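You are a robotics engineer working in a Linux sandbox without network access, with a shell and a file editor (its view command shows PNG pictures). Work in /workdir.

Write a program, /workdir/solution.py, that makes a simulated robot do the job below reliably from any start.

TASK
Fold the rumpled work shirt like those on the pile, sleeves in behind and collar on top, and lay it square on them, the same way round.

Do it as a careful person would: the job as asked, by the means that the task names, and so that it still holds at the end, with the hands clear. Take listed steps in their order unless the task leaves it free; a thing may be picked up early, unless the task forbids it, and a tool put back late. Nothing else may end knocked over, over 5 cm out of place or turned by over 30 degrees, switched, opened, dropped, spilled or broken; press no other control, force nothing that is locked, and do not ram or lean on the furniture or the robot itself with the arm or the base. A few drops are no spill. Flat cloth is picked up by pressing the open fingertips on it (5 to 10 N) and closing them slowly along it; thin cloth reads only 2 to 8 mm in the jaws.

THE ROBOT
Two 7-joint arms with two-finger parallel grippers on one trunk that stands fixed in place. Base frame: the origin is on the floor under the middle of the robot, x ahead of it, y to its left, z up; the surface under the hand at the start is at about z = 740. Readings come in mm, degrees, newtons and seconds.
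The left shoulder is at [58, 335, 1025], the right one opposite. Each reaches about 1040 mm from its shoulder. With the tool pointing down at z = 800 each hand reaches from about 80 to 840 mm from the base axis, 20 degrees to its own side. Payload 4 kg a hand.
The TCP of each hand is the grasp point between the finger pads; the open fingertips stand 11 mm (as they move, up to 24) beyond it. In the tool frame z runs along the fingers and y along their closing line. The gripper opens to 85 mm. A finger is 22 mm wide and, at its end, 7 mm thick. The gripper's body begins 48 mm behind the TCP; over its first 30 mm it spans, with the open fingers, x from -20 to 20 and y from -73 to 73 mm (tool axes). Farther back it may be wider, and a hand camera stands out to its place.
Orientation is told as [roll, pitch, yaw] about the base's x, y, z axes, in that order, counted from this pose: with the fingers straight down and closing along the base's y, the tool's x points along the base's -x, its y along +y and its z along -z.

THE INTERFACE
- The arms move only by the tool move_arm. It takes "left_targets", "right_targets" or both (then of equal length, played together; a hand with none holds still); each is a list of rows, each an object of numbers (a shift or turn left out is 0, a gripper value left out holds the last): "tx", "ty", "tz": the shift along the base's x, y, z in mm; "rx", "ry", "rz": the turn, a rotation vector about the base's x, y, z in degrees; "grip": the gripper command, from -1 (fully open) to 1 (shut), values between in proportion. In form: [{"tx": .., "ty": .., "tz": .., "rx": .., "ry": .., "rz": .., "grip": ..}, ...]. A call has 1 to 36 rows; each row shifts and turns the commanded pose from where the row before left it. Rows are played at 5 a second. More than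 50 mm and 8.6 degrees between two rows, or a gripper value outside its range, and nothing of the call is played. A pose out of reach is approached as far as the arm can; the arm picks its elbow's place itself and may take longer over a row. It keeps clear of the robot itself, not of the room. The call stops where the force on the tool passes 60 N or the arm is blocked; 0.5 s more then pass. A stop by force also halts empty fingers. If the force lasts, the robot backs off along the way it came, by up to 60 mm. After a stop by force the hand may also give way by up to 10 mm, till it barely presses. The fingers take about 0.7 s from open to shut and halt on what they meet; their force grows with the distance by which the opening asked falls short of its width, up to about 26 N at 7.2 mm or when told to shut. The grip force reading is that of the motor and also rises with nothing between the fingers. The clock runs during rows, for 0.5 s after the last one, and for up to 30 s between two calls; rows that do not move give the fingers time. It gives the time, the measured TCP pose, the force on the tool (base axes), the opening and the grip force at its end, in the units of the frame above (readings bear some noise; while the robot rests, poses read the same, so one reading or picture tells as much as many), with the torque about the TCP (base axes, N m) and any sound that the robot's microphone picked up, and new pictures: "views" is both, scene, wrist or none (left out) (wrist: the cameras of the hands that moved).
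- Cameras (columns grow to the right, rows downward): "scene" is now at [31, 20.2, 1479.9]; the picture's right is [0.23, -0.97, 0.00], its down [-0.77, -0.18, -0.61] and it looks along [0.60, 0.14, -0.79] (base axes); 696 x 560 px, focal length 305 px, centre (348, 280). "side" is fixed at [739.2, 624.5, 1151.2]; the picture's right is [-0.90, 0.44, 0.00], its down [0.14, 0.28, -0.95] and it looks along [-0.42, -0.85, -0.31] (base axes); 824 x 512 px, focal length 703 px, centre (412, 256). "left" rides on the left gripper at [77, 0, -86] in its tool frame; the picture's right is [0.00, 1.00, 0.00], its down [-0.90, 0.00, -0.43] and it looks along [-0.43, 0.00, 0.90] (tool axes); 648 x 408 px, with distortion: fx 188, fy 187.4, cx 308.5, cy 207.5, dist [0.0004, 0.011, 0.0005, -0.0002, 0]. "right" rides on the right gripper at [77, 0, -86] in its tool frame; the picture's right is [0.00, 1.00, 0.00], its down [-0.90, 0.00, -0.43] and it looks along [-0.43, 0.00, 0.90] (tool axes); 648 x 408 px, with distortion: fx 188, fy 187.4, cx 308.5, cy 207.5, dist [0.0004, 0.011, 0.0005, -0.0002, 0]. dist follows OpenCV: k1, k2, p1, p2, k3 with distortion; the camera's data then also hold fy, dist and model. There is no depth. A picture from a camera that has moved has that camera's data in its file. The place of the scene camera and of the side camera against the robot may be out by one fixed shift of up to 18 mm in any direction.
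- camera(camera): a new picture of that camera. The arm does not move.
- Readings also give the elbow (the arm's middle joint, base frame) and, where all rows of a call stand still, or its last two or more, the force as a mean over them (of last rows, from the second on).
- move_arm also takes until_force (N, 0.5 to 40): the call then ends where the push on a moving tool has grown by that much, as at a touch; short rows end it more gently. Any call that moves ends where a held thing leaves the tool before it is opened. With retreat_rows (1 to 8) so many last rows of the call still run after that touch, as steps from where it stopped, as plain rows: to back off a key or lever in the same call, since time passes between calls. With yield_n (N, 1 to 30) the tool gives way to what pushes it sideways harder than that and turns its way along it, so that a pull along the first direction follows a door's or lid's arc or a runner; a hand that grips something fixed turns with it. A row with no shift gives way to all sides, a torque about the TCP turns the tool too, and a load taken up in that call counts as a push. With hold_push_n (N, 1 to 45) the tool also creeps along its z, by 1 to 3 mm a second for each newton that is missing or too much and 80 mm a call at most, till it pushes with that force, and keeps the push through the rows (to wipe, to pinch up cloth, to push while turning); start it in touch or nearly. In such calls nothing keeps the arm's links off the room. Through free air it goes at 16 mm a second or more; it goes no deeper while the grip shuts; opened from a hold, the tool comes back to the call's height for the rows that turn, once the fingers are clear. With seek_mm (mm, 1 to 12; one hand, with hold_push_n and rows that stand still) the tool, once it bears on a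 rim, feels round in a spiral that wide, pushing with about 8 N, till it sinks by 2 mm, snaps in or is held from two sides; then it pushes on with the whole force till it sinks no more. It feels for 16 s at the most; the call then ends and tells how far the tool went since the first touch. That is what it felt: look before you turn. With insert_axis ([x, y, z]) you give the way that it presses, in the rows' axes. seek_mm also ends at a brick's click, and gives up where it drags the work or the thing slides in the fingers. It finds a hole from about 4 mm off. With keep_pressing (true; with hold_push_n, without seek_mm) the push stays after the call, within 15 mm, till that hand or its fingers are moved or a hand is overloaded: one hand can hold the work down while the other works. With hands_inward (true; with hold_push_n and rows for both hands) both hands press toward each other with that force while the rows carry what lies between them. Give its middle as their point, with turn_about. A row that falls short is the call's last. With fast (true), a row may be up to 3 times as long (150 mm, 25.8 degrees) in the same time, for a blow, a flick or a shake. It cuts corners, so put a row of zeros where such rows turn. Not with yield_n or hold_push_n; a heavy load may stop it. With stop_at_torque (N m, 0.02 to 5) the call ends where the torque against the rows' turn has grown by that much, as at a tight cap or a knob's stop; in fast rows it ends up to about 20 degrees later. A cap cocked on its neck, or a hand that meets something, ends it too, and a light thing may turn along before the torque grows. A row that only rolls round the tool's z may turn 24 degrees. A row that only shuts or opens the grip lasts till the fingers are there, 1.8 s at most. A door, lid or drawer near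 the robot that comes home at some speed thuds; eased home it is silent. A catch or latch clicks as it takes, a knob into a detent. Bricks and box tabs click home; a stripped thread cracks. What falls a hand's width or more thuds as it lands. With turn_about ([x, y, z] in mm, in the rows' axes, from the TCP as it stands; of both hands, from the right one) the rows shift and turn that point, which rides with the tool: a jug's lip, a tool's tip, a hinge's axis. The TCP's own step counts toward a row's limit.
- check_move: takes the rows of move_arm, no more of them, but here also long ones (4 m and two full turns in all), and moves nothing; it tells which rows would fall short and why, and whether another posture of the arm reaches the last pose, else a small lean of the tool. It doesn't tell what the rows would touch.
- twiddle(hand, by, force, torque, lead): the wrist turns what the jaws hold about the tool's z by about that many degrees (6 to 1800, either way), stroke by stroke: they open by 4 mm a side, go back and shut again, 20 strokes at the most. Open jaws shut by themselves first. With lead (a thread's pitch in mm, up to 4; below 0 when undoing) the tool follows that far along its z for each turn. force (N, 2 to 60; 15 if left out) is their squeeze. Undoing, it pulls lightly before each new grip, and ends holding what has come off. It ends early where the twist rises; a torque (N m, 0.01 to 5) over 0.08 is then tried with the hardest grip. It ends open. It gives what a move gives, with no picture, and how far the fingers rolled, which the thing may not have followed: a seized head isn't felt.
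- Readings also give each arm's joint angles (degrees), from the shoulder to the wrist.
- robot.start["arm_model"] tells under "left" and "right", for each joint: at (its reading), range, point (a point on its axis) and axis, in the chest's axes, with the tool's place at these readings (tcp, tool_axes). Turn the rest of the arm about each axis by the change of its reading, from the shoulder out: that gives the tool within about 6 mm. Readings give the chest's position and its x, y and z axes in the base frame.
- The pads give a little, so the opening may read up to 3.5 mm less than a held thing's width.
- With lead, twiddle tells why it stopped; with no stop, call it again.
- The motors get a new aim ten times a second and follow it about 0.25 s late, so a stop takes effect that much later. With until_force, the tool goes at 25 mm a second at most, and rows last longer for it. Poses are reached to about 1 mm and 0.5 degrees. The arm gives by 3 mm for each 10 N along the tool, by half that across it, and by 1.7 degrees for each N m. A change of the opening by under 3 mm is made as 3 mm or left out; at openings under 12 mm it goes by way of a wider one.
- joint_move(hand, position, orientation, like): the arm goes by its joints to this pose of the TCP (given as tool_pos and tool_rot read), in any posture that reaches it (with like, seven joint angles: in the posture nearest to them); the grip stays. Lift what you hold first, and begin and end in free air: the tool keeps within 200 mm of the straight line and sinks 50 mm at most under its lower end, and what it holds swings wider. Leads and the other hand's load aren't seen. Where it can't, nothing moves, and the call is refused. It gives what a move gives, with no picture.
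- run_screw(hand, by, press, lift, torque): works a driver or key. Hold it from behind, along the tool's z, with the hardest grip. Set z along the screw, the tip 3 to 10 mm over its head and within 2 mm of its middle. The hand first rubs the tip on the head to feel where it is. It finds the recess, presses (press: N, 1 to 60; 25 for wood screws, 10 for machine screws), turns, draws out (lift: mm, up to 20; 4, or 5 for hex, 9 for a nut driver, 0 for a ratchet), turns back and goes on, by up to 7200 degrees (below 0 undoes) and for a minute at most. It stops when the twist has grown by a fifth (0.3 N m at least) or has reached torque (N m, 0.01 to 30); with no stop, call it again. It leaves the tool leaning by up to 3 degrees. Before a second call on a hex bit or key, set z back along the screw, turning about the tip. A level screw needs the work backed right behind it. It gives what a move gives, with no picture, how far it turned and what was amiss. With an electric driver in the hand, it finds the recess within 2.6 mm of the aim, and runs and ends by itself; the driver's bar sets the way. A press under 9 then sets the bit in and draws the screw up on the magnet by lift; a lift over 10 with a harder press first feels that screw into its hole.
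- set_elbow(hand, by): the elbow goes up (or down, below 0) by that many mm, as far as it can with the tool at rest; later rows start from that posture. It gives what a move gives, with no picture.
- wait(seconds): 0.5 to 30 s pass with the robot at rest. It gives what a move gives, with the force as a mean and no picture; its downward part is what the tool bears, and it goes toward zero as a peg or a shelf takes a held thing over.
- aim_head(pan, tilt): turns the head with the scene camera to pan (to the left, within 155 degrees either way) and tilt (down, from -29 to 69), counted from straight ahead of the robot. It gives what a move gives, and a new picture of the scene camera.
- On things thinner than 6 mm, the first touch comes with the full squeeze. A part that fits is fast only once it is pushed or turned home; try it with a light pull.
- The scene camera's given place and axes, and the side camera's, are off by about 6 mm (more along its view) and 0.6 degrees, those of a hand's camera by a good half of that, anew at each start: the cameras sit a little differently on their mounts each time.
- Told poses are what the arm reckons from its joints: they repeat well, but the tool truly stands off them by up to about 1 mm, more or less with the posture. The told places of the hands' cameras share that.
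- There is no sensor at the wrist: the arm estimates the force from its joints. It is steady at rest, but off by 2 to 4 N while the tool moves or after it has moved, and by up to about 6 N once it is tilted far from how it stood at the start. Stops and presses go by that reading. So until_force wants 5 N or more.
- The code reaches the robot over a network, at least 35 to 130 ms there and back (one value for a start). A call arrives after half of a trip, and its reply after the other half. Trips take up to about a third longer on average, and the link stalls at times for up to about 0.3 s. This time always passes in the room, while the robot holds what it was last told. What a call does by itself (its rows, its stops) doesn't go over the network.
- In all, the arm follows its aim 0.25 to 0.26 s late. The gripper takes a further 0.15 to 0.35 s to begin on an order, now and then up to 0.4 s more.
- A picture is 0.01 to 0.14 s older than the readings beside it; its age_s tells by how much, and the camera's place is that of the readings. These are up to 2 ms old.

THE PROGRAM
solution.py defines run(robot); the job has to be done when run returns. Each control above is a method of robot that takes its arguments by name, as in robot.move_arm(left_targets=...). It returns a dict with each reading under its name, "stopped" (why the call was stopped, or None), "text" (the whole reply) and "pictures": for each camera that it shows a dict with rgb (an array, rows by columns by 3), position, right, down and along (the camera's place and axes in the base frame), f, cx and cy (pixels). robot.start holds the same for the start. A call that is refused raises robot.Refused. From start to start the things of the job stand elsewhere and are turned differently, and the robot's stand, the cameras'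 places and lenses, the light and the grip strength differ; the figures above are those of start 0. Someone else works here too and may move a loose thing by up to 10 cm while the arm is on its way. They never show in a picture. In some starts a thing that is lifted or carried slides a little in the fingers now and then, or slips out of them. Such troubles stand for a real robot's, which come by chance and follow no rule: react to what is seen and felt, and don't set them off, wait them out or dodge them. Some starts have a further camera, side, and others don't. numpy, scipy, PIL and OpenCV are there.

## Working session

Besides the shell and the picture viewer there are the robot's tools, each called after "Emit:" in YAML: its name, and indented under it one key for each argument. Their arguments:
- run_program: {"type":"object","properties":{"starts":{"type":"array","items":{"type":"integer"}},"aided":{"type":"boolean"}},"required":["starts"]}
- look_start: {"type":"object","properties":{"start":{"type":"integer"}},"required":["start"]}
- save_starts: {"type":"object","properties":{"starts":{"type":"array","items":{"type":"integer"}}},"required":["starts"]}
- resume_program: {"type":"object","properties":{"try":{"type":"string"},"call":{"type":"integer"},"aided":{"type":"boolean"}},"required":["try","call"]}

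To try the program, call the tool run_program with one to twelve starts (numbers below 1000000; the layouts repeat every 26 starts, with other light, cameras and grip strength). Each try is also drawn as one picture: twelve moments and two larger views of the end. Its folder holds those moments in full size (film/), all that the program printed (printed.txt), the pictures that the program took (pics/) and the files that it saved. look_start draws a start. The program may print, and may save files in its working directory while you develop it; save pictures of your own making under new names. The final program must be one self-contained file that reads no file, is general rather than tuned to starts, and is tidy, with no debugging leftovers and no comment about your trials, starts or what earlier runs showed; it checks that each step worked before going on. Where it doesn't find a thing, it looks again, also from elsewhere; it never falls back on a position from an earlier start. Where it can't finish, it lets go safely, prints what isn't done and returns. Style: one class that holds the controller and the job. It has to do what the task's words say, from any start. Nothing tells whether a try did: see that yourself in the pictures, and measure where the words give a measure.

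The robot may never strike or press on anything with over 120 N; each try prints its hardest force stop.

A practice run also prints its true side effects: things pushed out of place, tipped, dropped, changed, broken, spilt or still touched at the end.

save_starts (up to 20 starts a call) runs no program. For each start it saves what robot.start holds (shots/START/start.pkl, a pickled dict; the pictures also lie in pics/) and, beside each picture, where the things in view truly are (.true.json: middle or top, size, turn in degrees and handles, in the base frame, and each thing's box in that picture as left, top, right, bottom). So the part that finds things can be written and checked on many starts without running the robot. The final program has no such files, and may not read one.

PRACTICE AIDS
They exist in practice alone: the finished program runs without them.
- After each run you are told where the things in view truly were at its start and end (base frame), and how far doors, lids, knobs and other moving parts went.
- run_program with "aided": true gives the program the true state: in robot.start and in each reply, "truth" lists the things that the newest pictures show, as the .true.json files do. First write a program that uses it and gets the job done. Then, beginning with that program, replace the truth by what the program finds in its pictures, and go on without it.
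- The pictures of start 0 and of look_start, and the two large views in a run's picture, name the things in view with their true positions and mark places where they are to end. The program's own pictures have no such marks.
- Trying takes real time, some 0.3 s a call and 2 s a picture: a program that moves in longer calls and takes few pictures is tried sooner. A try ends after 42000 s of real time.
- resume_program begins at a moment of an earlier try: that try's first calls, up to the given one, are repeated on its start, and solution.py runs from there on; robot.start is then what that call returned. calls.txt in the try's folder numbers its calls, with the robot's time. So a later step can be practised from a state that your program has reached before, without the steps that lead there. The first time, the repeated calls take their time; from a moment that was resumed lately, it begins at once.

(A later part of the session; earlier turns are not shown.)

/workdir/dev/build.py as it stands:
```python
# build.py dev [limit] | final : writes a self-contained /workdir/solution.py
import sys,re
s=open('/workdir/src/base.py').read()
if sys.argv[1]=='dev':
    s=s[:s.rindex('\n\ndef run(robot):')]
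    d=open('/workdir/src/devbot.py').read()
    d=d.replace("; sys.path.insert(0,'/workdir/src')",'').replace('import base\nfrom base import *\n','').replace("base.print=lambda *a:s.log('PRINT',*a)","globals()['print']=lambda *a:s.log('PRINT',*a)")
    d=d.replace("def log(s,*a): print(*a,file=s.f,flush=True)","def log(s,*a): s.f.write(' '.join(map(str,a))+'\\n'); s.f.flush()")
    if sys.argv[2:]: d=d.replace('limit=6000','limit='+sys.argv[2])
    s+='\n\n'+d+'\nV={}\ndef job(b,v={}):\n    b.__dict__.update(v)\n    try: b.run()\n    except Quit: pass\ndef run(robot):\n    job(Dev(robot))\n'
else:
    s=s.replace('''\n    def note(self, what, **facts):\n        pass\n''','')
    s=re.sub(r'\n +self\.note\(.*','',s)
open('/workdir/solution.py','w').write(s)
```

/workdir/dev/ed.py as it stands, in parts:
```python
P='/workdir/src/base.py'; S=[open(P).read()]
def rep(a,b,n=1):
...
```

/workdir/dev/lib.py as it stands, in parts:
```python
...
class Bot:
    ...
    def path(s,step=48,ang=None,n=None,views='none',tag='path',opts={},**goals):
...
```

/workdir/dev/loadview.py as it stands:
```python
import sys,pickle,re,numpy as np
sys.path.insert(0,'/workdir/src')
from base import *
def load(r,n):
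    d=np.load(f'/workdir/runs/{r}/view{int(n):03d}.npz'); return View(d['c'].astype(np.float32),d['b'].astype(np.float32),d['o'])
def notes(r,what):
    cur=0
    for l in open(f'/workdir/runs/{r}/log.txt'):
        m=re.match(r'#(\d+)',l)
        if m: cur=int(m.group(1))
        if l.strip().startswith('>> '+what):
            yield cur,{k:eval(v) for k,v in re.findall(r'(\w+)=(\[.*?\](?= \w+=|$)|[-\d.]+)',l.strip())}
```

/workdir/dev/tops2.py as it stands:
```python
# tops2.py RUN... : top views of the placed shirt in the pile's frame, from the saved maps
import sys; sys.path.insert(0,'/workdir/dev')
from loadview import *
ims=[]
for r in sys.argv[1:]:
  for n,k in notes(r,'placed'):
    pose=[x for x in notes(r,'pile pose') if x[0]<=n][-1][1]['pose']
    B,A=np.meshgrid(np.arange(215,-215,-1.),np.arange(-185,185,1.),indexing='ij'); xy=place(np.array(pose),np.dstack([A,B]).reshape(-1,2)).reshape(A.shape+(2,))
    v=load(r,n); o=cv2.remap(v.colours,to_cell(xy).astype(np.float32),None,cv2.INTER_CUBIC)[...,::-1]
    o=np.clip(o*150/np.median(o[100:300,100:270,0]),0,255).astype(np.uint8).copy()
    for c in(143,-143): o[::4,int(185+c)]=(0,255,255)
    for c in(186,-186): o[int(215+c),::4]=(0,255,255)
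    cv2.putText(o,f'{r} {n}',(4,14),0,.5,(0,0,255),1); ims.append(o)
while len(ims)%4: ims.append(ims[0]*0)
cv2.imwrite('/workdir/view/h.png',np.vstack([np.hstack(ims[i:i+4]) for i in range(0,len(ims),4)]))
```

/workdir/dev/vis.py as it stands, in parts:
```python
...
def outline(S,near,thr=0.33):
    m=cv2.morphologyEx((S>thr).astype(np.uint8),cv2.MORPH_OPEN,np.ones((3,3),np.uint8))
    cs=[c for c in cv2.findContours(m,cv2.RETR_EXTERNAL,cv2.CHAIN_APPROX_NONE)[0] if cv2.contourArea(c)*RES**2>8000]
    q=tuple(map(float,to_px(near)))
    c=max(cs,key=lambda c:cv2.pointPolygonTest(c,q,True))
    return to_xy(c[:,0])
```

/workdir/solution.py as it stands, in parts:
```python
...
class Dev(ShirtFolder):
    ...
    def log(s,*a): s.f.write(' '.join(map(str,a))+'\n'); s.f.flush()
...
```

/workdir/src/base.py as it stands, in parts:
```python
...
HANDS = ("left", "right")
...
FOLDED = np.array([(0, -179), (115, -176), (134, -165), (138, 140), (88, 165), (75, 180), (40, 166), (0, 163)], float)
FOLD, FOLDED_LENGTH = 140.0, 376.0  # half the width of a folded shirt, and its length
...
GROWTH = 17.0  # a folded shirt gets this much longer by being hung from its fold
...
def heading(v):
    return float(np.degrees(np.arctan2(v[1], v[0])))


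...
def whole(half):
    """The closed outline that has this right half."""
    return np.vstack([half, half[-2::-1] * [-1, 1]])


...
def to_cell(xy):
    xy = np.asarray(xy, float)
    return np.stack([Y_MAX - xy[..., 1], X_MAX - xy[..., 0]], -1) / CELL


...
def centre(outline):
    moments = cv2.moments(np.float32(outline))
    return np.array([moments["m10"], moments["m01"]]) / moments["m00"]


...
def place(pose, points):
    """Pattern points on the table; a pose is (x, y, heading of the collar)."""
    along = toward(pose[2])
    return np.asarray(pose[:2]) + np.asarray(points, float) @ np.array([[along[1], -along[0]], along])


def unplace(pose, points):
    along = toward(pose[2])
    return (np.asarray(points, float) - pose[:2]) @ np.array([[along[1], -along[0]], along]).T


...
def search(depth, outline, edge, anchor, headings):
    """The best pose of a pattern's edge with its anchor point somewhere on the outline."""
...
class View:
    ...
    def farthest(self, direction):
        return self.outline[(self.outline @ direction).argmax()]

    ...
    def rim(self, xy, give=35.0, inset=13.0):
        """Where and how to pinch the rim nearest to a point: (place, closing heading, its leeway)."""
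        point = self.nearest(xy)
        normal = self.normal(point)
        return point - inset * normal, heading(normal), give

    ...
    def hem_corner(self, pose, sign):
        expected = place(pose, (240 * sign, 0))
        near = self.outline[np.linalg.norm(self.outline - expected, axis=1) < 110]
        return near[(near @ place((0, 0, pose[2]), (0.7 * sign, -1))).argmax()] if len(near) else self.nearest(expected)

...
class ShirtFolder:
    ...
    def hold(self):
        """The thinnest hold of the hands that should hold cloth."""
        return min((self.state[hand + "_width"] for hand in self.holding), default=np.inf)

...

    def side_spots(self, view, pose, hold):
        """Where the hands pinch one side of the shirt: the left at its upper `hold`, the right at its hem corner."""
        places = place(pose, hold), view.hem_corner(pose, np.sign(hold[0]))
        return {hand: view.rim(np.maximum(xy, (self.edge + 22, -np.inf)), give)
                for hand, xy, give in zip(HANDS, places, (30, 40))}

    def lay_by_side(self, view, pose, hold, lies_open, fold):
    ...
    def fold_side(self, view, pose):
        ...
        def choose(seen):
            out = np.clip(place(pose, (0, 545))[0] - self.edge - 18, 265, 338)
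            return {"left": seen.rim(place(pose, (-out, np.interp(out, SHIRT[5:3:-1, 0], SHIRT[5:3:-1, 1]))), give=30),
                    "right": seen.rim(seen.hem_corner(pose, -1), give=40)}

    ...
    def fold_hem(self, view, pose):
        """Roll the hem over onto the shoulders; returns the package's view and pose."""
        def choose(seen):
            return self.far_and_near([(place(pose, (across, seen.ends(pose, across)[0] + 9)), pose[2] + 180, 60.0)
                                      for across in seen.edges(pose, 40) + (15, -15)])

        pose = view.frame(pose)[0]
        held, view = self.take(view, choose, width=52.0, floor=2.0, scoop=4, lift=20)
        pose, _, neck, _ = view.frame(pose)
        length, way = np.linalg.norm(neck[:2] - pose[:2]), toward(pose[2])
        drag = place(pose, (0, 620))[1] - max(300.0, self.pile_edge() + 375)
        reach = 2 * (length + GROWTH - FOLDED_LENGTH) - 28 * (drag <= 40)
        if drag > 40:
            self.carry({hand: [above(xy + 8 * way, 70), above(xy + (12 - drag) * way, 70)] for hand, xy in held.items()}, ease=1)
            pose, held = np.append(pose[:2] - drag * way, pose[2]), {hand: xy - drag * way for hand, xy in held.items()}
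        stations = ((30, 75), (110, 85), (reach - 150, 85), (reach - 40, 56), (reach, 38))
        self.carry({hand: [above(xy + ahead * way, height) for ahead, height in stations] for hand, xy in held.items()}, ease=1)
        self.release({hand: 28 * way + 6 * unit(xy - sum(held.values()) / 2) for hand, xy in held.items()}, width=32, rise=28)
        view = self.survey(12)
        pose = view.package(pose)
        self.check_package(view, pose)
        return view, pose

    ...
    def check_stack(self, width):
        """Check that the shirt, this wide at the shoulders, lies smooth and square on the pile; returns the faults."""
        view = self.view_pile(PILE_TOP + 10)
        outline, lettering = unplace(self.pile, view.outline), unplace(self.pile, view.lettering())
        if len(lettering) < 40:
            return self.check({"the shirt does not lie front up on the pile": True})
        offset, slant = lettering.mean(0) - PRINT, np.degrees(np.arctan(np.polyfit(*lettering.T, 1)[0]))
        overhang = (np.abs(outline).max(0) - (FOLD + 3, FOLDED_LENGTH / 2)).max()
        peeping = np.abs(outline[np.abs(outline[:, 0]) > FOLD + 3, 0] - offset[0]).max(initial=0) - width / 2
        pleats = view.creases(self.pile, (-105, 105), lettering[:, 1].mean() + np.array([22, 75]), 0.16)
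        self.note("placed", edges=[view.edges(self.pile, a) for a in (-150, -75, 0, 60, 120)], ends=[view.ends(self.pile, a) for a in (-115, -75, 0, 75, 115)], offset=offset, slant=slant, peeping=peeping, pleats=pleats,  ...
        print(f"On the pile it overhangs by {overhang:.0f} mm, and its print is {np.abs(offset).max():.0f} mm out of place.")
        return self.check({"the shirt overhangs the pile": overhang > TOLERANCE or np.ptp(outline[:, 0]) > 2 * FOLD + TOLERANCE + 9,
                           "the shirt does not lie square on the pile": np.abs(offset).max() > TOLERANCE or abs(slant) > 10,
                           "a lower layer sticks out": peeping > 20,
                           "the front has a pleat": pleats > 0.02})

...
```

```bash
cd /workdir && cut -c1-250 runs/031_start50/log.txt | grep -v -E ">> (watch|pile|bias)" | sed -n 14,200p
```

```text
#14 [41.1|102] calibrate<prepare(5) L[657, 291, 1075] w85.1 t3 F1 j3,7:-2,-4 R[608, -542, 1101] w85.1 t5 F0 j3,7:27,9 
#15 [42.0|105] raise_elbows<calibrate(0) L[657, 291, 1075] w85.1 t3 F1 j3,7:-2,-4 R[608, -543, 1102] w85.1 t5 F0 j3,7:27,9  right hand out of reach, approached as far as the arm can: row 1
#16 [44.2|111] scan<survey(4) L[518, 217, 1076] w85.1 t0 F0 j3,7:-5,-14 R[519, -204, 1074] w85.1 t0 F2 j3,7:19,-9 
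#17 [46.5|118] scan<survey(3) L[733, 219, 1075] w85.1 t18 F1 j3,7:-2,-12 R[733, -201, 1075] w85.1 t18 F0 j3,7:19,-6 
#18 [47.4|120] raise_elbows<scan(0) L[733, 219, 1075] w85.1 t18 F0 j3,7:-2,-12 R[733, -201, 1075] w85.1 t18 F0 j3,7:19,-6  right hand out of reach, approached as far as the arm can: row 1
     T [[555, 20, 795], [497, -50, 741], [534, 8, 741], [634, -93, 741]] neck [579, -25, 744] 0.13 873.0
#19 [51.2|129] park<prepare(6) L[733, 219, 1075] w85.1 t18 F0 j3,7:-2,-11 R[441, -465, 1075] w85.1 t0 F1 j3,7:18,24 
#20 [53.7|134] calibrate<prepare(5) L[537, 1, 1098] w85.1 t2 F1 j3,7:-9,-2 R[441, -465, 1075] w85.1 t0 F1 j3,7:18,24 
#21 [56.7|142] calibrate<prepare(5) L[579, 64, 1099] w85.1 t4 F1 j3,7:-33,88 R[441, -465, 1075] w85.1 t0 F1 j3,7:18,24 
#22 [58.2|145] raise_elbows<calibrate(0) L[579, 64, 1099] w85.1 t4 F1 j3,7:-31,89 R[441, -465, 1075] w85.1 t0 F1 j3,7:18,24  left hand out of reach, approached as far as the arm can: row 1
#23 [60.5|150] calibrate<prepare(5) L[536, 2, 1099] w85.1 t4 F0 j3,7:37,11 R[441, -465, 1075] w85.1 t0 F2 j3,7:18,24 
#24 [61.8|153] raise_elbows<calibrate(0) L[537, 2, 1099] w85.1 t4 F1 j3,7:25,7 R[441, -465, 1075] w85.1 t0 F0 j3,7:18,24  left hand out of reach, approached as far as the arm can: row 1
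#25 [64.0|159] calibrate<prepare(5) L[492, -62, 1098] w85.1 t5 F1 j3,7:44,-84 R[441, -465, 1075] w85.1 t0 F1 j3,7:18,24 
#26 [65.2|162] raise_elbows<calibrate(0) L[492, -62, 1099] w85.1 t5 F1 j3,7:35,-86 R[441, -465, 1075] w85.1 t0 F1 j3,7:18,24  left hand out of reach, approached as far as the arm can: row 1
#27 [67.2|166] calibrate<prepare(5) L[537, 2, 1099] w85.1 t4 F1 j3,7:-36,-10 R[441, -465, 1075] w85.1 t0 F0 j3,7:18,24 
#28 [68.3|169] raise_elbows<calibrate(0) L[537, 2, 1099] w85.1 t4 F0 j3,7:-29,-8 R[441, -465, 1075] w85.1 t0 F0 j3,7:18,24  left hand out of reach, approached as far as the arm can: row 1
   >> ws edge=368.0 middle=8.0 room=766.0
#29 [69.6|173] prepare<run(0) L[537, 2, 1099] w85.1 t4 F0 j3,7:-29,-8 R[441, -465, 1075] w85.1 t0 F0 j3,7:18,24 
#30 [71.7|179] scan<survey(3) L[518, 215, 1075] w85.1 t0 F1 j3,7:-21,-20 R[518, -202, 1075] w85.1 t0 F2 j3,7:8,-13 
#31 [73.9|185] scan<survey(3) L[733, 221, 1075] w85.1 t18 F1 j3,7:-16,-16 R[733, -202, 1075] w85.1 t18 F1 j3,7:8,-9 
#32 [74.8|187] raise_elbows<scan(0) L[733, 221, 1075] w85.1 t18 F0 j3,7:-16,-16 R[733, -202, 1075] w85.1 t18 F1 j3,7:8,-9  left hand out of reach, approached as far as the arm can: row 1
     T [[555, 20, 795], [497, -50, 741], [534, 8, 741], [634, -93, 741]] neck [579, -25, 744] 0.13 873.0
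   >> flat? pose=[723.5, -64.0, 104.9] collar=15.0 length=627.8 skew=2.2 hem=2.2 near=-0.0 far=-111.1 up=0.0 creases=0.039 excess=[-139.0, -192.6]
   >> side sign=1.0 pose=[105.9, -284.3, 54.9] cost=44.3 expected=0.0 up=0.0
   >> side sign=-1.0 pose=[1082.5, -26.0, 154.5] cost=42.4 expected=0.0 up=0.0
   >> hem pose=[702.4, -81.6, 102.7] cost=33.2 sleeve=[-209.2, 183.9]
#33 [78.9|197] park<lay_by_diagonal(6) L[733, 221, 1074] w85.1 t18 F1 j3,7:-16,-16 R[441, -446, 1075] w85.1 t0 F1 j3,7:10,19 
#34 [80.2|200] approach<pinch(1) L[733, 220, 1075] w56.4 t12 F1 j3,7:-17,-10 R[441, -447, 1075] w85.1 t0 F2 j3,7:10,19 
#35 [81.1|202] raise_elbows<approach(0) L[733, 220, 1075] w56.4 t12 F1 j3,7:-17,-10 R[441, -446, 1075] w85.1 t0 F2 j3,7:10,19  left hand out of reach, approached as far as the arm can: row 1
#36 [83.2|208] approach<pinch(6) L[504, -129, 915] w56.4 t8 F0 j3,7:-14,-50 R[441, -446, 1075] w85.1 t0 F3 j3,7:10,19 
#37 [84.1|210] raise_elbows<approach(0) L[504, -129, 915] w56.4 t8 F0 j3,7:-14,-50 R[441, -446, 1075] w85.1 t0 F2 j3,7:10,19  left hand out of reach, approached as far as the arm can: row 1
PRINT Attempt 1 did not work out: the controller broke the call off; the robot may have moved.
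#38 [93.8|943] let_go<start_over(1) L[503, -105, 758] w5.3 t8 F1 j3,7:-14,-53 R[440, -447, 1075] w50.4 t0 F2 j3,7:10,19 
#39 [97.0|1136] put_down<let_go(13) L[619, 9, 1480] w5.3 t60 F0 j3,7:-10,-31 R[440, -447, 1075] w50.4 t0 F2 j3,7:10,19 
#40 [100.4|1316] put_down<let_go(13) L[616, 57, 811] w5.3 t0 F1 j3,7:-9,-30 R[440, -447, 1075] w50.4 t0 F1 j3,7:10,19 
#41 [102.6|1482] release<put_down(5) L[617, 67, 901] w70.4 t0 F0 j3,7:-9,-29 R[440, -447, 1075] w50.4 t0 F1 j3,7:10,19 
#42 [105.0|1527] home_arm<home(0) L[480, 290, 1078] w70.4 t0 F1 j3,7:-4,-6 R[440, -446, 1075] w50.4 t0 F1 j3,7:10,19 
#43 [107.0|1532] home_arm<home(0) L[480, 290, 1078] w70.4 t0 F1 j3,7:-4,-6 R[480, -290, 1078] w50.4 t0 F0 j3,7:6,-3 
#44 [109.0|1540] scan<view_pile(3) L[480, 290, 1078] w70.4 t0 F0 j3,7:-4,-6 R[519, -550, 1076] w85.1 t0 F2 j3,7:13,30 
#45 [111.1|1545] scan<view_pile(3) L[480, 290, 1078] w70.4 t0 F0 j3,7:-4,-6 R[733, -554, 1075] w85.1 t18 F2 j3,7:10,23 
#46 [113.9|1554] scan<survey(5) L[518, 218, 1075] w85.1 t0 F0 j3,7:-6,-15 R[518, -204, 1075] w85.1 t0 F2 j3,7:10,-11 
#47 [116.0|1562] scan<survey(3) L[733, 218, 1077] w85.1 t18 F1 j3,7:-3,-12 R[732, -200, 1076] w85.1 t18 F1 j3,7:11,-9 
     T [[638, 10, 834], [510, 9, 796], [661, -60, 741], [548, 62, 741]] neck [677, -14, 746] 0.13 842.0
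   >> flat? pose=[620.4, -139.1, 30.9] collar=15.0 length=622.2 skew=0.513 hem=2.3 near=-0.0 far=-13.9 up=0.0 creases=0.027 excess=[-139.0, -155.2]
   >> side sign=1.0 pose=[852.1, -451.4, 141.0] cost=43.0 expected=0.0 up=0.0
   >> side sign=-1.0 pose=[838.3, -457.3, 89.6] cost=42.2 expected=0.0 up=0.0
   >> hem pose=[602.4, -143.5, 30.4] cost=30.5 sleeve=[-223.5, 191.1]
#48 [119.9|1572] park<lay_by_diagonal(6) L[733, 218, 1076] w85.1 t18 F0 j3,7:-3,-12 R[442, -423, 1073] w85.1 t0 F1 j3,7:11,16 
#49 [122.0|1578] approach<pinch(1) L[734, 218, 1075] w56.4 t13 F2 j3,7:-5,-5 R[442, -423, 1073] w85.1 t0 F2 j3,7:11,16 
#50 [123.5|1582] approach<pinch(3) L[641, 142, 910] w56.4 t8 F1 j3,7:-8,-11 R[442, -423, 1073] w85.1 t0 F1 j3,7:11,16 
```

```bash
cd /workdir && grep -E "^ *(7[1-5])[ :.]" runs/031_start83/calls.txt | cut -c1-900; python - <<'E'
import sys; sys.path.insert(0,'/workdir/dev')
from loadview import *
ims=[]
for r,n in [('031_start50',18),('031_start50',32),('031_start50',47),('031_start83',70)]:
    v=load(r,n); o=np.clip(v.colours[...,::-1]*1.3,0,255).astype(np.uint8).copy()
    cv2.polylines(o,[np.round(to_cell(v.outline)).astype(np.int32)],True,(0,255,255),1)
    c=to_cell(centre(v.outline)).astype(int); o=o[:,max(c[0]-300,0):max(c[0]-300,0)+600]
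    cv2.putText(o,f'{r} {n}',(4,14),0,.5,(0,0,255),1); ims.append(o)
cv2.imwrite('view/h.png',np.vstack([np.hstack(ims[:2]),np.hstack(ims[2:])]))
E
```

```text
71 178.4 s move_arm
72 179.6 s set_elbow
73 182.1 s move_arm
74 183.3 s set_elbow
75 184.4 s move_arm
```

View /workdir/view/h.png

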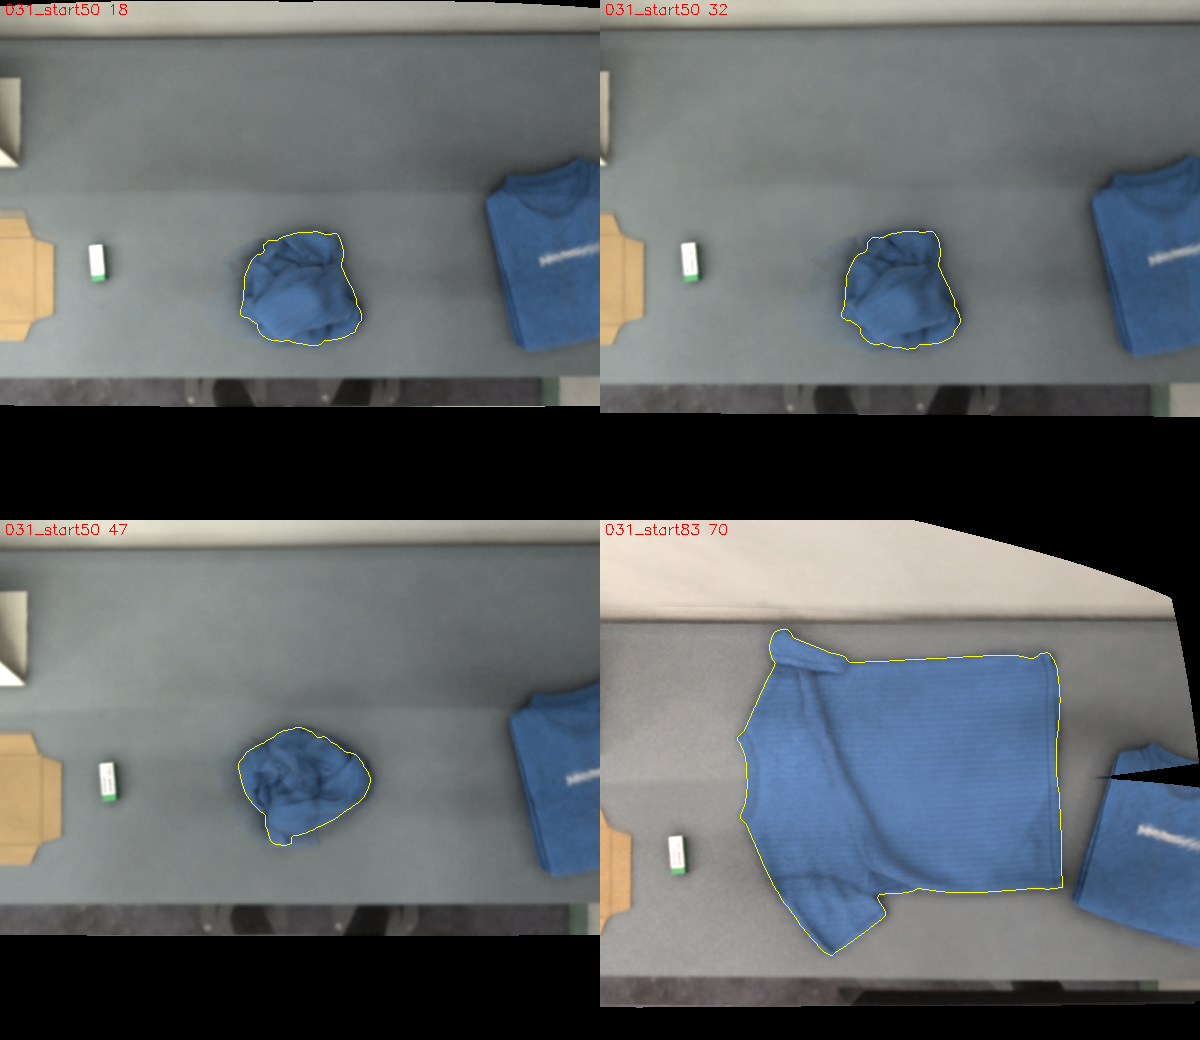

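```bash
cd /workdir && cat > dev/heapaim.py <<'E'
import sys; sys.path.insert(0,'/workdir/dev')
from loadview import *
import glob,os
rows=[]
for d in sorted(glob.glob('runs/02[6-9]_*')+glob.glob('runs/03*_*')):
    r=os.path.basename(d)
    if not os.path.exists(d+'/log.txt'): continue
    L=open(d+'/log.txt').read().split('\n')
    vs=sorted(glob.glob(d+'/view*.npz'))
    if len(vs)<2: continue
    T=[l for l in L if l.startswith('     T')]
    if not T: continue
    own=np.array(eval(re.search(r'T (\[\[.*?\]\])',T[0]).group(1)))[:,:2].astype(float)
    if float(T[0].split()[-2])>0.14: continue
    v=load(r,int(re.findall(r'view(\d+)',vs[1])[0]))
    yaw=heading(own[3]-own[1]); pose=np.append(own[3],yaw+40)
    p=[l for l in L if 'pinch<take' in l and l.startswith('#')]
    tip=np.array(eval(re.search(r'L(\[.*?\])',p[0]).group(1)))[:2] if p else np.array([503,-105])
    w=re.search(r' w([\d.]+)',p[0]).group(1) if p else '?'
    nl=[int(re.match(r'#(\d+)',l).group(1)) for l in L if l.startswith('#') and 'release<lay' in l]
    first=[n for n,k in notes(r,'lay')]
    ndiag=sum(n<first[0] for n in nl) if first else -1
    held=[k for n,k in notes(r,'lay')][0]['held'][0] if first else None
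    ch=[unplace(pose,v.farthest(np.array([a,-1.]))).round().astype(int).tolist() for a in (0.25,0.4,0.55,0.7)]
    rows.append((yaw,f"{r:13s} yaw={yaw+40:5.0f} y={own[3,1]:5.0f} tip={unplace(pose,tip).round()} w={w} diag={ndiag} held={held} {ch}"))
for _,s in sorted(rows): print(s)
E
python dev/heapaim.py; grep -n "^RIGHT" dev/base_0*.py
```

```text
027_start8    yaw=  -26 y= -176 tip=[-22.  28.] w=7.7 diag=1 held=[-251.1, 558.2] [[0, 50], [0, 50], [0, 50], [0, 50]]
028_start8    yaw=  -26 y= -176 tip=[-24.  31.] w=6.7 diag=1 held=[-244.4, 554.1] [[0, 50], [0, 50], [0, 50], [0, 50]]
028_start22   yaw=  -25 y= -247 tip=[-18.  28.] w=5.9 diag=1 held=[-248.8, 553.5] [[3, 49], [3, 49], [3, 49], [3, 49]]
028_start21   yaw=  -23 y= -254 tip=[-20.  29.] w=8.0 diag=1 held=[-250.6, 549.0] [[1, 48], [1, 48], [1, 48], [1, 48]]
030_start125  yaw=  -23 y= -254 tip=[-19.  33.] w=7.3 diag=1 held=[-249.7, 552.0] [[2, 51], [2, 51], [2, 51], [2, 51]]
029_start35   yaw=  -16 y=  -59 tip=[-19.  25.] w=6.8 diag=1 held=[-246.0, 554.4] [[5, 44], [5, 44], [2, 47], [2, 47]]
027_start20   yaw=  -14 y= -216 tip=[-24.  21.] w=6.4 diag=1 held=[-246.1, 554.6] [[2, 48], [2, 48], [2, 48], [2, 48]]
029_start124  yaw=  -14 y= -216 tip=[-21.  25.] w=8.1 diag=1 held=[-248.8, 555.4] [[2, 48], [2, 48], [2, 48], [2, 48]]
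027_start25   yaw=  -14 y=  249 tip=[-21.  22.] w=6.0 diag=1 held=[-250.3, 558.6] [[2, 47], [2, 47], [2, 47], [2, 47]]
028_start25   yaw=  -14 y=  249 tip=[-21.  22.] w=6.0 diag=1 held=[-254.3, 560.5] [[3, 45], [3, 45], [0, 48], [0, 48]]
029_start77   yaw=  -14 y=  249 tip=[-17.  21.] w=6.4 diag=1 held=[-249.3, 556.7] [[5, 43], [5, 43], [5, 43], [5, 43]]
027_start1    yaw=  -13 y= -106 tip=[-23.  20.] w=6.4 diag=1 held=[-254.5, 556.6] [[4, 47], [4, 47], [1, 50], [1, 50]]
028_start18   yaw=  -12 y=  370 tip=[-25.  19.] w=7.2 diag=1 held=[-252.6, 561.3] [[1, 44], [1, 44], [1, 44], [1, 44]]
029_start70   yaw=  -12 y=  370 tip=[-20.  26.] w=6.3 diag=1 held=[-256.7, 563.1] [[6, 43], [2, 48], [2, 48], [2, 48]]
027_start11   yaw=   -9 y=  -55 tip=[-19.  19.] w=6.1 diag=1 held=[-267.2, 508.0] [[6, 46], [6, 46], [6, 46], [6, 46]]
029_start28   yaw=   -7 y=  -60 tip=[-21.  20.] w=6.5 diag=1 held=[-249.6, 553.7] [[7, 44], [7, 44], [4, 48], [4, 48]]
031_start45   yaw=   -4 y= -149 tip=[-18.  30.] w=7.1 diag=1 held=[-250.1, 556.9] [[6, 44], [6, 44], [4, 47], [4, 47]]
031_start30   yaw=   -4 y= -342 tip=[-20.  31.] w=7.0 diag=1 held=[-251.4, 559.5] [[3, 46], [3, 46], [3, 46], [3, 46]]
030_start57   yaw=   -0 y=  269 tip=[ -41. -126.] w=6.4 diag=-1 held=None [[5, 46], [5, 46], [5, 46], [5, 46]]
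031_start26   yaw=   -0 y=  -19 tip=[-18.  28.] w=7.2 diag=1 held=[-253.3, 555.3] [[7, 42], [7, 42], [5, 46], [5, 46]]
031_start42   yaw=   -0 y=  294 tip=[-18.  26.] w=6.1 diag=1 held=[-288.8, 500.0] [[6, 41], [6, 41], [4, 45], [4, 45]]
031_start83   yaw=   -0 y=  269 tip=[-20.  28.] w=6.3 diag=1 held=[-283.6, 489.4] [[5, 40], [3, 46], [3, 46], [3, 46]]
030_start62   yaw=    4 y=  428 tip=[ -36. -130.] w=6.7 diag=2 held=[-256.1, 561.8] [[7, 36], [5, 42], [5, 42], [5, 42]]
031_start41   yaw=    4 y=  -62 tip=[-17.  28.] w=6.5 diag=1 held=[-247.5, 555.1] [[7, 42], [7, 42], [5, 46], [5, 46]]
029_start40   yaw=    5 y=   -2 tip=[ -38. -128.] w=6.5 diag=3 held=[-247.2, 551.3] [[8, 40], [8, 40], [6, 45], [6, 45]]
031_start66   yaw=    5 y=   -2 tip=[-20.  27.] w=8.4 diag=1 held=[-247.2, 554.2] [[7, 36], [6, 43], [6, 43], [6, 43]]
030_start142  yaw=    6 y= -141 tip=[ -40. -128.] w=6.4 diag=2 held=[-252.8, 559.5] [[5, 41], [5, 41], [4, 45], [4, 45]]
031_start33   yaw=    7 y=  -11 tip=[-20.  25.] w=6.0 diag=1 held=[-245.0, 555.3] [[6, 39], [4, 45], [4, 45], [4, 45]]
031_start43   yaw=    7 y=   13 tip=[-20.  27.] w=6.5 diag=1 held=[-250.8, 550.2] [[6, 40], [6, 40], [3, 48], [3, 48]]
028_start6    yaw=    7 y= -272 tip=[ -42. -127.] w=7.2 diag=2 held=[-252.9, 559.2] [[5, 39], [3, 45], [3, 45], [3, 45]]
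030_start110  yaw=    7 y= -272 tip=[ -41. -126.] w=7.7 diag=3 held=[-256.8, 563.2] [[7, 40], [6, 47], [6, 47], [6, 47]]
031_start49   yaw=   16 y=  -28 tip=[-20.  20.] w=6.9 diag=1 held=[-245.3, 554.5] [[9, 23], [8, 36], [7, 45], [7, 45]]
027_start3    yaw=   17 y=  -76 tip=[ -40. -129.] w=5.2 diag=2 held=[-343.3, 458.7] [[8, 26], [8, 26], [6, 41], [6, 41]]
030_start55   yaw=   17 y=  -76 tip=[ -41. -130.] w=6.4 diag=3 held=[-254.1, 561.6] [[8, 18], [7, 37], [6, 41], [6, 41]]
031_start39   yaw=   22 y=  -52 tip=[ -38. -126.] w=6.4 diag=2 held=[-250.5, 557.2] [[-13, -137], [7, 23], [7, 38], [7, 38]]
031_start50   yaw=   23 y=  -93 tip=[ -39. -126.] w=? diag=-1 held=None [[-12, -136], [8, 27], [8, 31], [6, 39]]
dev/base_016.py:27:RIGHT = np.array([-0.2, -1.0])
dev/base_020.py:29:RIGHT, LEFT, NEAR = np.array([-0.2, -1.0]), np.array([-0.2, 1.0]), np.array([-1.0, 0.4])
dev/base_021.py:29:RIGHT, LEFT, NEAR = 1e5 * np.array([(-0.2, -1.0), (-0.2, 1.0), (-1.0, 0.4)])  # points far off that way
dev/base_022.py:31:RIGHT, LEFT, NEAR = 1e5 * np.array([(-0.2, -1.0), (-0.2, 1.0), (-1.0, 0.4)])  # points far off that way
dev/base_023.py:31:RIGHT, LEFT, NEAR = 1e5 * np.array([(-0.2, -1.0), (-0.2, 1.0), (-1.0, 0.4)])  # points far off that way
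dev/base_024.py:31:RIGHT, LEFT, NEAR = 1e5 * np.array([(-0.2, -1.0), (-0.2, 1.0), (-1.0, 0.4)])  # points far off that way
dev/base_025.py:31:RIGHT, LEFT, NEAR = 1e5 * np.array([(-0.2, -1.0), (-0.2, 1.0), (-1.0, 0.4)])  # points far off that way
dev/base_026.py:31:RIGHT, LEFT, NEAR, NEAR_RIGHT = 1e5 * np.array([(-0.2, -1), (-0.2, 1), (-1, 0.4), (-0.7, -1)])  # points far off that way
dev/base_028.py:30:RIGHT, LEFT, NEAR, NEAR_RIGHT = 1e5 * np.array([(-0.2, -1), (-0.2, 1), (-1, 0.4), (-0.7, -1)])  # points far off that way
dev/base_029.py:30:RIGHT, LEFT, NEAR, NEAR_RIGHT = 1e5 * np.array([(-0.2, -1), (-0.2, 1), (-1, 0.4), (-0.7, -1)])  # points far off that way
dev/base_030.py:31:RIGHT, LEFT, NEAR, NEAR_RIGHT = 1e5 * np.array([(-0.2, -1), (-0.2, 1), (-1, 0.4), (-0.7, -1)])  # points far off that way
dev/base_031.py:32:RIGHT, LEFT, NEAR, NEAR_RIGHT = 1e5 * np.array([(0.25, -1), (-0.2, 1), (-1, 0.4), (-0.7, -1)])  # points far off that way
```

```bash
cd /workdir && cat dev/ed.py && cat > /tmp/e1.py <<'E'
import re
p='/workdir/src/base.py'; s=open(p).read()
def rep(a,b):
    global s
    assert s.count(a)==1,(s.count(a),a)
    s=s.replace(a,b)
rep("[(0.25, -1), (-0.2, 1)","[(0.6, -1), (-0.2, 1)")
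rep('''    def side_spots(self, view, pose, hold):
        """Where the hands pinch one side of the shirt: the left at its upper `hold`, the right at its hem corner."""
        places = place(pose, hold), view.hem_corner(pose, np.sign(hold[0]))
        return {hand: view.rim(np.maximum(xy, (self.edge + 22, -np.inf)), give)
                for hand, xy, give in zip(HANDS, places, (30, 40))}
''','''    def clear_spot(self, view, xy, give):
        """A pinch of the rim near `xy` with the fingers on the table and clear of the pile."""
        gap = -cv2.pointPolygonTest(np.float32(place(self.pile, whole(FOLDED))), tuple(map(float, xy)), True)
        return view.rim(np.array([max(xy[0], self.edge + 22), xy[1] + np.clip(42 - gap, 0, 42)]), give)

    def side_spots(self, view, pose, hold):
        """Where the hands pinch one side of the shirt: the left at its upper `hold`, the right at its hem corner."""
        return {"left": self.clear_spot(view, place(pose, hold), 30),
                "right": self.clear_spot(view, view.hem_corner(pose, np.sign(hold[0])), 40)}
''')
rep('''"right": seen.rim(seen.hem_corner(pose, -1), give=40)}''','''"right": self.clear_spot(seen, seen.hem_corner(pose, -1), 40)}''')
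rep("reach = 2 * (length + GROWTH - FOLDED_LENGTH) - 28 * (drag <= 40)","reach = 2 * (length + GROWTH - FOLDED_LENGTH) - (14 if drag > 40 else 42)")
rep("outline[np.abs(outline[:, 0]) > FOLD + 3, 0]","outline[np.abs(outline[:, 0]) > FOLD + 12, 0]")
open(p,'w').write(s)
E
python /tmp/e1.py && cat > /tmp/chk2.py <<'E'
import sys,pickle,glob,re,os
sys.path.insert(0,'/workdir/dev')
from loadview import *
class R:
    start={}
    class Refused(Exception): pass
for d in sorted(glob.glob('/workdir/runs/031_*')+glob.glob('/workdir/runs/029_*')):
    run=os.path.basename(d)
    out=[]
    for n,k in notes(run,'flat?'):
        if k['collar']>7 or k['near']<185 or k['far']<80: continue
        b=ShirtFolder(R); b.__dict__.update(pickle.load(open(f'{d}/state{n:03d}.pkl','rb'))); v=load(run,n); pose=np.array(k['pose'])
        c=v.hem_corner(pose,-1); gap=-cv2.pointPolygonTest(np.float32(place(b.pile, whole(FOLDED))), tuple(map(float, c)), True)
        a=v.rim(c,40); s=b.clear_spot(v,c,40)
        out.append(f"{n}: gap {gap:.0f}"+('' if np.allclose(a[0],s[0]) else f" {a[0].round()} {a[1]:.0f} -> {s[0].round()} {s[1]:.0f}"))
    for n,k in notes(run,'placed'):
        b=ShirtFolder(R); b.__dict__.update(pickle.load(open(f'{d}/state{n:03d}.pkl','rb'))); v=load(run,n)
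        b.view_pile=lambda h:v; b.attempts=9
        pk=[x for x in notes(run,'package') if x[0]<n][-1][1]; b.note=lambda w,**k:out.append(f"peep {k['peeping']:.0f}")
        import base; base.print=lambda *a:None
        out.append(str(b.check_stack(np.ptp(pk['edges'][-1]))))
    print(run,' | '.join(out))
E
python /tmp/chk2.py
```

```text
P='/workdir/src/base.py'; S=[open(P).read()]
def rep(a,b,n=1):
    assert S[0].count(a)==n,(a,S[0].count(a)); S[0]=S[0].replace(a,b)
def between(a,b,new):
    s=S[0]; i=s.index(a); j=s.index(b,i); S[0]=s[:i]+new+s[j:]
def save(): open(P,'w').write(S[0])
029_start124 59: gap 178 | 73: gap 160 | peep -3 | []
029_start28 60: gap 179 | 73: gap 167 | peep -136 | []
029_start35 54: gap 147 | 68: gap 158 | peep 13 | []
029_start40 99: gap 143 | 108: gap 129 | 120: gap 127 | 131: gap 137 | 142: gap 130
029_start70 63: gap 73 | 78: gap 39 [442. 134.] -130 -> [441. 135.] -134 | peep 13 | []
029_start77 60: gap 146 | 71: gap 151 | peep -141 | []
031_start26 61: gap 167 | 74: gap 152 | 239: gap 96 | 253: gap 138 | peep -130 | []
031_start30 59: gap 116 | 71: gap 88 | peep -137 | []
031_start33 61: gap 110 | 73: gap 111 | peep -144 | []
031_start39 110: gap 175 | 121: gap 161 | peep -143 | []
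031_start41 56: gap 192 | 67: gap 238 | peep -134 | []
031_start42 57: gap 73 | 68: gap 63 | 79: gap 105 | peep 4 | []
031_start43 57: gap 219 | 68: gap 221 | peep 2 | []
031_start45 55: gap 101 | 68: gap 114 | peep -144 | []
031_start49 59: gap 180 | 70: gap 198 | peep 2 | []
031_start50 
031_start66 59: gap 114 | 72: gap 153 | peep 18 | []
031_start83 70: gap 23 [414.  44.] -130 -> [415.  59.] -148 | 84: gap 22 [418.  42.] -126 -> [415.  58.] -150 | 95: gap 39 [412.  61.] -139 -> [410.  62.] -141 | 106: gap 47 | peep -3 | []
```

```bash
cd /workdir && grep -E ">> (package|placed|true|sides)" runs/029_start35/log.txt | cut -c1-420 | head -5; python dev/tops2.py 029_start35 031_start66 030_start110 031_start42
```

```text
   >> sides held=[[-332.0, 543.1], [-230.0, 11.8]] stops=[-35.7, -91.2] pose=[701.9, -271.8, 88.5] error=[-2.5, -0.5] edges=[[-135.1, 125.3], [-143.9, 128.4], [-143.9, 130.5], [-141.8, 122.5], [-140.9, 119.3]] neck=[-12.6, 661.3]
   >> package pose=[701.1, 20.6, 89.6] edges=[[-135.3, 138.7], [-139.6, 138.5], [-139.8, 138.3], [-138.1, 138.0], [-136.3, 137.8], [-134.5, 135.5], [-134.8, 133.3]] ends=[[2.6, 330.7], [0.9, 336.9], [-2.7, 323.4], [-0.2, 339.8], [2.0, 324.1]] neck=[-6.7, 325.0]
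   >> true corners=[[-151.6, 131.7], [-126.6, -168.2], [131.4, -158.2], [158.6, 154.4]] centre=[8.7, -10.4] neck=[16.4, 167.5] own=[[-59.9, 126.1], [97.0, 161.2], [61.7, 77.5], [-49.0, 55.7]] top=42.0
   >> placed edges=[[-131.6, 137.8], [-133.2, 143.8], [-141.1, 150.1], [-145.7, 157.3], [-150.2, 160.7]] ends=[[-170.9, 148.3], [-176.0, 173.4], [-174.0, 169.1], [-175.0, 178.9], [-173.9, 171.3]] print=[4.1, 6.6] slant=-0.126 creases=0.009
   >> true corners=[[-151.6, 131.7], [-126.6, -168.2], [131.4, -158.2], [158.6, 154.4]] centre=[8.7, -10.4] neck=[16.4, 167.5] own=[[-59.9, 126.1], [97.0, 161.2], [61.7, 77.5], [-49.0, 55.7]] top=42.0
```

View /workdir/view/h.png

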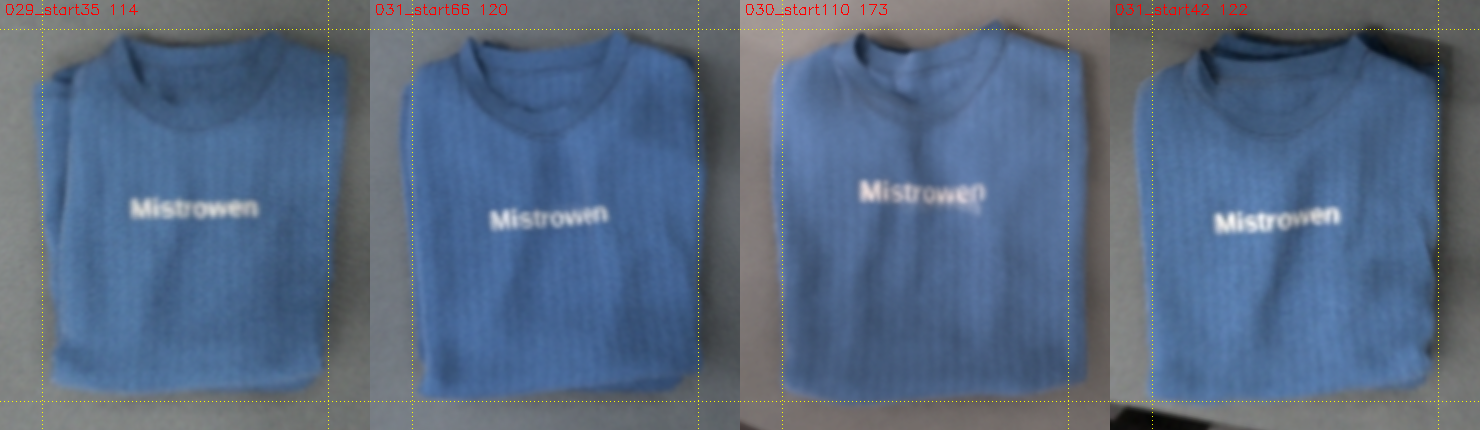

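```bash
cd /workdir && sed -i 's/> FOLD + 12, 0\]/> FOLD + 8, 0]/' src/base.py && python /tmp/chk2.py | sed 's/[0-9]*: gap [0-9]* | //g' | cut -c1-40,90-200; python /tmp/chk2.py | grep -o "^[0-9_a-z]*\|peep.*" | paste - - ; python dev/build.py final && awk 'length>130{print FILENAME": "FNR": "length}' solution.py | wc -l; awk 'length>120' solution.py | wc -l; python -m pyflakes solution.py 2>&1 | head
```

```text
029_start124 peep 21 | ['a lower layer s
029_start28 peep -136 | []
029_start35 peep 31 | ['a lower layer st
029_start40 142: gap 130
029_start70 78: gap 39 [442. 134.] -130 
029_start77 peep -141 | []
031_start26 peep -130 | []
031_start30 peep 16 | []
031_start33 peep -144 | []
031_start39 peep 5 | []
031_start41 peep -134 | []
031_start42 peep 4 | []
031_start43 peep 2 | []
031_start45 peep 11 | []
031_start49 peep 2 | []
031_start50 
031_start66 peep 18 | []
031_start83 70: gap 23 [414.  44.] -130  -> [415.  58.] -150 | 95: gap 39 [412.  61.] -139 -> [410.  62.] -141 | peep -3 | []
029_start124	peep 21 | ['a lower layer sticks out']
029_start28	peep -136 | []
029_start35	peep 31 | ['a lower layer sticks out']
029_start40	029_start70
peep 13 | []	029_start77
peep -141 | []	031_start26
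peep -130 | []	031_start30
peep 16 | []	031_start33
peep -144 | []	031_start39
peep 5 | []	031_start41
peep -134 | []	031_start42
peep 4 | []	031_start43
peep 2 | []	031_start45
peep 11 | []	031_start49
peep 2 | []	031_start50
031_start66	peep 18 | []
031_start83	peep -3 | []
4
29
python3.13: No module named pyflakes
```

```bash
cd /workdir && cat > dev/lint.py <<'E'
import ast,sys,re
s=open('/workdir/solution.py').read(); t=ast.parse(s)
for f in ast.walk(t):
    if isinstance(f,ast.FunctionDef):
        st={n.id for n in ast.walk(f) if isinstance(n,ast.Name) and isinstance(n.ctx,ast.Store)}|{a.arg for a in f.args.args}
        ld={n.id for n in ast.walk(f) if isinstance(n,ast.Name) and isinstance(n.ctx,ast.Load)}
        u=st-ld-{'_','self'}
        if u: print('unused in',f.name,u)
        if len(re.findall(r'\b'+f.name+r'\b',s))<2: print('unused function',f.name)
        if not ast.get_docstring(f): print('   nodoc',f.name,f.end_lineno-f.lineno)
for n in t.body:
    names=[x.id for x in ast.walk(n) if isinstance(x,ast.Name) and isinstance(x.ctx,ast.Store)] if isinstance(n,ast.Assign) else [a.asname or a.name for a in n.names] if isinstance(n,(ast.Import,ast.ImportFrom)) else []
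    for x in names:
        if len(re.findall(r'\b'+x+r'\b',s))<2: print('unused global',x)
for a in set(re.findall(r'self\.(\w+)',s)):
    if len(re.findall(r'\b'+a+r'\b',s))<2: print('attr once',a)
for i,l in enumerate(s.split('\n'),1):
    if len(l)>120: print(i,len(l),l.strip())
E
python dev/lint.py; grep -n "#" solution.py
```

```text
   nodoc unit 1
   nodoc heading 1
   nodoc toward 1
   nodoc wrap 1
   nodoc above 1
   nodoc to_cell 2
   nodoc to_xy 2
   nodoc centre 2
   nodoc lookup 3
   nodoc unplace 2
   nodoc leaning 1
   nodoc opening 1
   nodoc run 1
   nodoc __init__ 2
   nodoc nearest 1
   nodoc farthest 1
   nodoc face_up 1
   nodoc hem_corner 3
   nodoc __init__ 13
   nodoc call 6
   nodoc orientation 1
   nodoc tip 1
   nodoc home_arm 8
   nodoc measure_room 3
   nodoc fit_pile 3
   nodoc within_reach 1
   nodoc check_hold 2
   nodoc carry 2
   nodoc check_package 7
   nodoc prepare 6
   nodoc start_over 6
   nodoc run 21
   nodoc way 2
   nodoc choose 4
   nodoc choose 3
   nodoc choose 2
   nodoc low 15
   nodoc choose 9
unused global TABLE_DEPTH
26 125 TAPER = np.array([139.0, 134.0])  # half the width between the side folds at the chest and near the hem, which ends up hidden
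151 123 method="Nelder-Mead", options={"initial_simplex": start + np.vstack([np.zeros(3), np.diag([8, 8, 3])]),
217 123 With `duck` (up to 1) the hand leans more, which keeps its wrist from under the other arm; `cant` adds so many degrees.
364 125 edges = np.array([[self.edges(pose, along) for along in stations] for stations in ((400, 460, 520), (60, 130, 200))])
450 124 missed = np.linalg.norm(np.array([self.state[hand + "_tool_pos"] for hand in poses]) - aims[played - 1], axis=1)
459 130 """Move the fingertips together along polylines, starting and ending gently; `straighten` takes off that share of lean."""
553 127 self.left_end = min([y for y in (o[:, 1].min() for o in outlines(other, 400)) if y > right + 300], default=right + 780)
571 123 """Find how far a hand's camera sees things off their place: look at the cloth at `xy` twice, half a turn apart."""
611 121 return View(colours, blue, min(patches, key=lambda patch: np.linalg.norm(centre(patch) - self.pile[:2])))
651 129 leans = [least_lean(hand, above(under_wrist, height), outward, duck, cant) for height in (floor, floor + hover - 40)]
654 126 turn = leaning(outward, lean) * leaning(toward(closing), -scoop) * Rotation.from_euler("z", yaw, degrees=True)
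665 121 """Turn the wrists where they are, then bring each hand to hover over its (fingertip point, orientation, yaw)."""
681 130 + [(tip, turn, None), (tip, turn, 1.0), (tip + lift * UP, turn, None)] for hand, (tip, turn, _) in goals.items()}
691 124 tip, turn, yaw, _ = self.pinch_pose(hand, xy - (width - gap / 2) * toward(closing), closing, 0.0, height, scoop)
772 123 self.carry(way((15, travel - 20), (0.8 * travel, 0.22 * travel), (travel, 8 if turn_back is None else 16)), ease=1)
869 126 """Take one side by its upper `hold` and its hem corner, and lay the shirt along the table with that side farthest."""
877 132 self.lay(ends, SHIRT[:, 0].max() + SHOULDER_HOLD[0] - 10, wrap(90 - heading(between)) / 2, self.turn_back if fold else None)
881 129 """The shirt's pose if its near half lies open with the collar to the left, else None; and its flaws, under 1 if flat."""
1010 129 self.carry({hand: [above(xy + 8 * way, 70), above(xy + (12 - drag) * way, 70)] for hand, xy in held.items()}, ease=1)
1013 128 self.carry({hand: [above(xy + ahead * way, height) for ahead, height in stations] for hand, xy in held.items()}, ease=1)
1014 126 self.release({hand: 28 * way + 6 * unit(xy - sum(held.values()) / 2) for hand, xy in held.items()}, width=32, rise=28)
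1025 147 self.check({"the folded shirt is not of the pile's size": max(abs(width - 2 * FOLD), abs(length + GROWTH - FOLDED_LENGTH)) > TOLERANCE - 3,
1057 123 return above(xy, height + 2.5 + np.abs(turn.as_matrix()[2, :2]) @ [11, 33] - retraction(52)), turn, opening(52)
1114 134 rims = {hand: (place(pose, (across, seen.ends(pose, across)[0] - 7)), pose[2] + turn) for hand, across, turn in spots}
1131 124 for ahead, rise in ((0, 0.1), (0.15, 0.5), (0.3, 0.9), (0.2, 1.15))] for hand in HANDS}, step=38)
1157 125 print(f"On the pile it overhangs by {overhang:.0f} mm, and its print is {np.abs(offset).max():.0f} mm out of place.")
1158 132 return self.check({"the shirt overhangs the pile": overhang > TOLERANCE or np.ptp(outline[:, 0]) > 2 * FOLD + TOLERANCE + 9,
1159 124 "the shirt does not lie square on the pile": np.abs(offset).max() > TOLERANCE or abs(slant) > 10,
1166 124 beside = self.shirt_in(*top_view(self.scan({"left": self.middle + 210, "right": self.middle - 210}), TABLE + 4))
17:# Top view of the table: rows run toward the robot, columns to its right.
21:# Half outlines in mm (across, toward the collar): the shirt from its hem, a folded one from its middle.
25:FOLD, FOLDED_LENGTH = 140.0, 376.0  # half the width of a folded shirt, and its length
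26:TAPER = np.array([139.0, 134.0])  # half the width between the side folds at the chest and near the hem, which ends up hidden
27:GROWTH = 17.0  # a folded shirt gets this much longer by being hung from its fold
28:PRINT = np.array([-10.0, 14.0])  # where the print lies on a folded shirt
30:SHOULDER_HOLD = np.array([262.0, 574.0])  # where the sleeve's upper edge is in line with the side seam
32:RIGHT, LEFT, NEAR, NEAR_RIGHT = 1e5 * np.array([(0.6, -1), (-0.2, 1), (-1, 0.4), (-0.7, -1)])  # points far off that way
35:BLUE = 0.33  # cloth is at least this much bluer than the table
36:ONE_LAYER, TWO_LAYERS, ALL_LAYERS = 1.1, 2.0, 5.0  # the least that the jaws read with so much cloth in them
37:NEAREST_HANG = 240.0  # hanging cloth stays this far ahead of the robot's middle
200:        clear_rows = picture["cy"] + 0.13 * picture["f"]  # the gripper fills the rows below
393:        self.turn_back = np.array([158.0, 164.0])  # how far shoulder and hem go back for the far fold
394:        self.turn_over = np.array([366.0, 300.0])  # added to the place of each hold, where it lands in the near fold
397:    # ---- moving ----
509:    # ---- seeing ----
641:    # ---- handling cloth ----
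796:        for aside in (0.0, 160.0):  # a hand that the other arm keeps from rising draws back to its own side
806:    # ---- spreading the shirt out ----
872:        out = np.clip(2 * (SHOULDER_HOLD[1] - hold[1]), 0, 85)  # how far out on the sleeve the left hand holds
874:        # Before the last fold, the whole of the near sleeve has to lie on the table.
934:                        aim = ends[0] + (60, 100)  # the far shoulder, as the other hem corner then hangs lowest
949:    # ---- folding ----
1029:    # ---- stacking ----
1054:                # Turn the hand so that neither fingertip stands higher than the lowest shirt.
1126:        # The hand that holds nearer to the collar stays lower, so that the shirt hangs straight.
1180:    # ---- the job ----
1206:        troubles = (Setback, self.robot.Refused, ValueError)  # the last comes of a view that makes no sense
```

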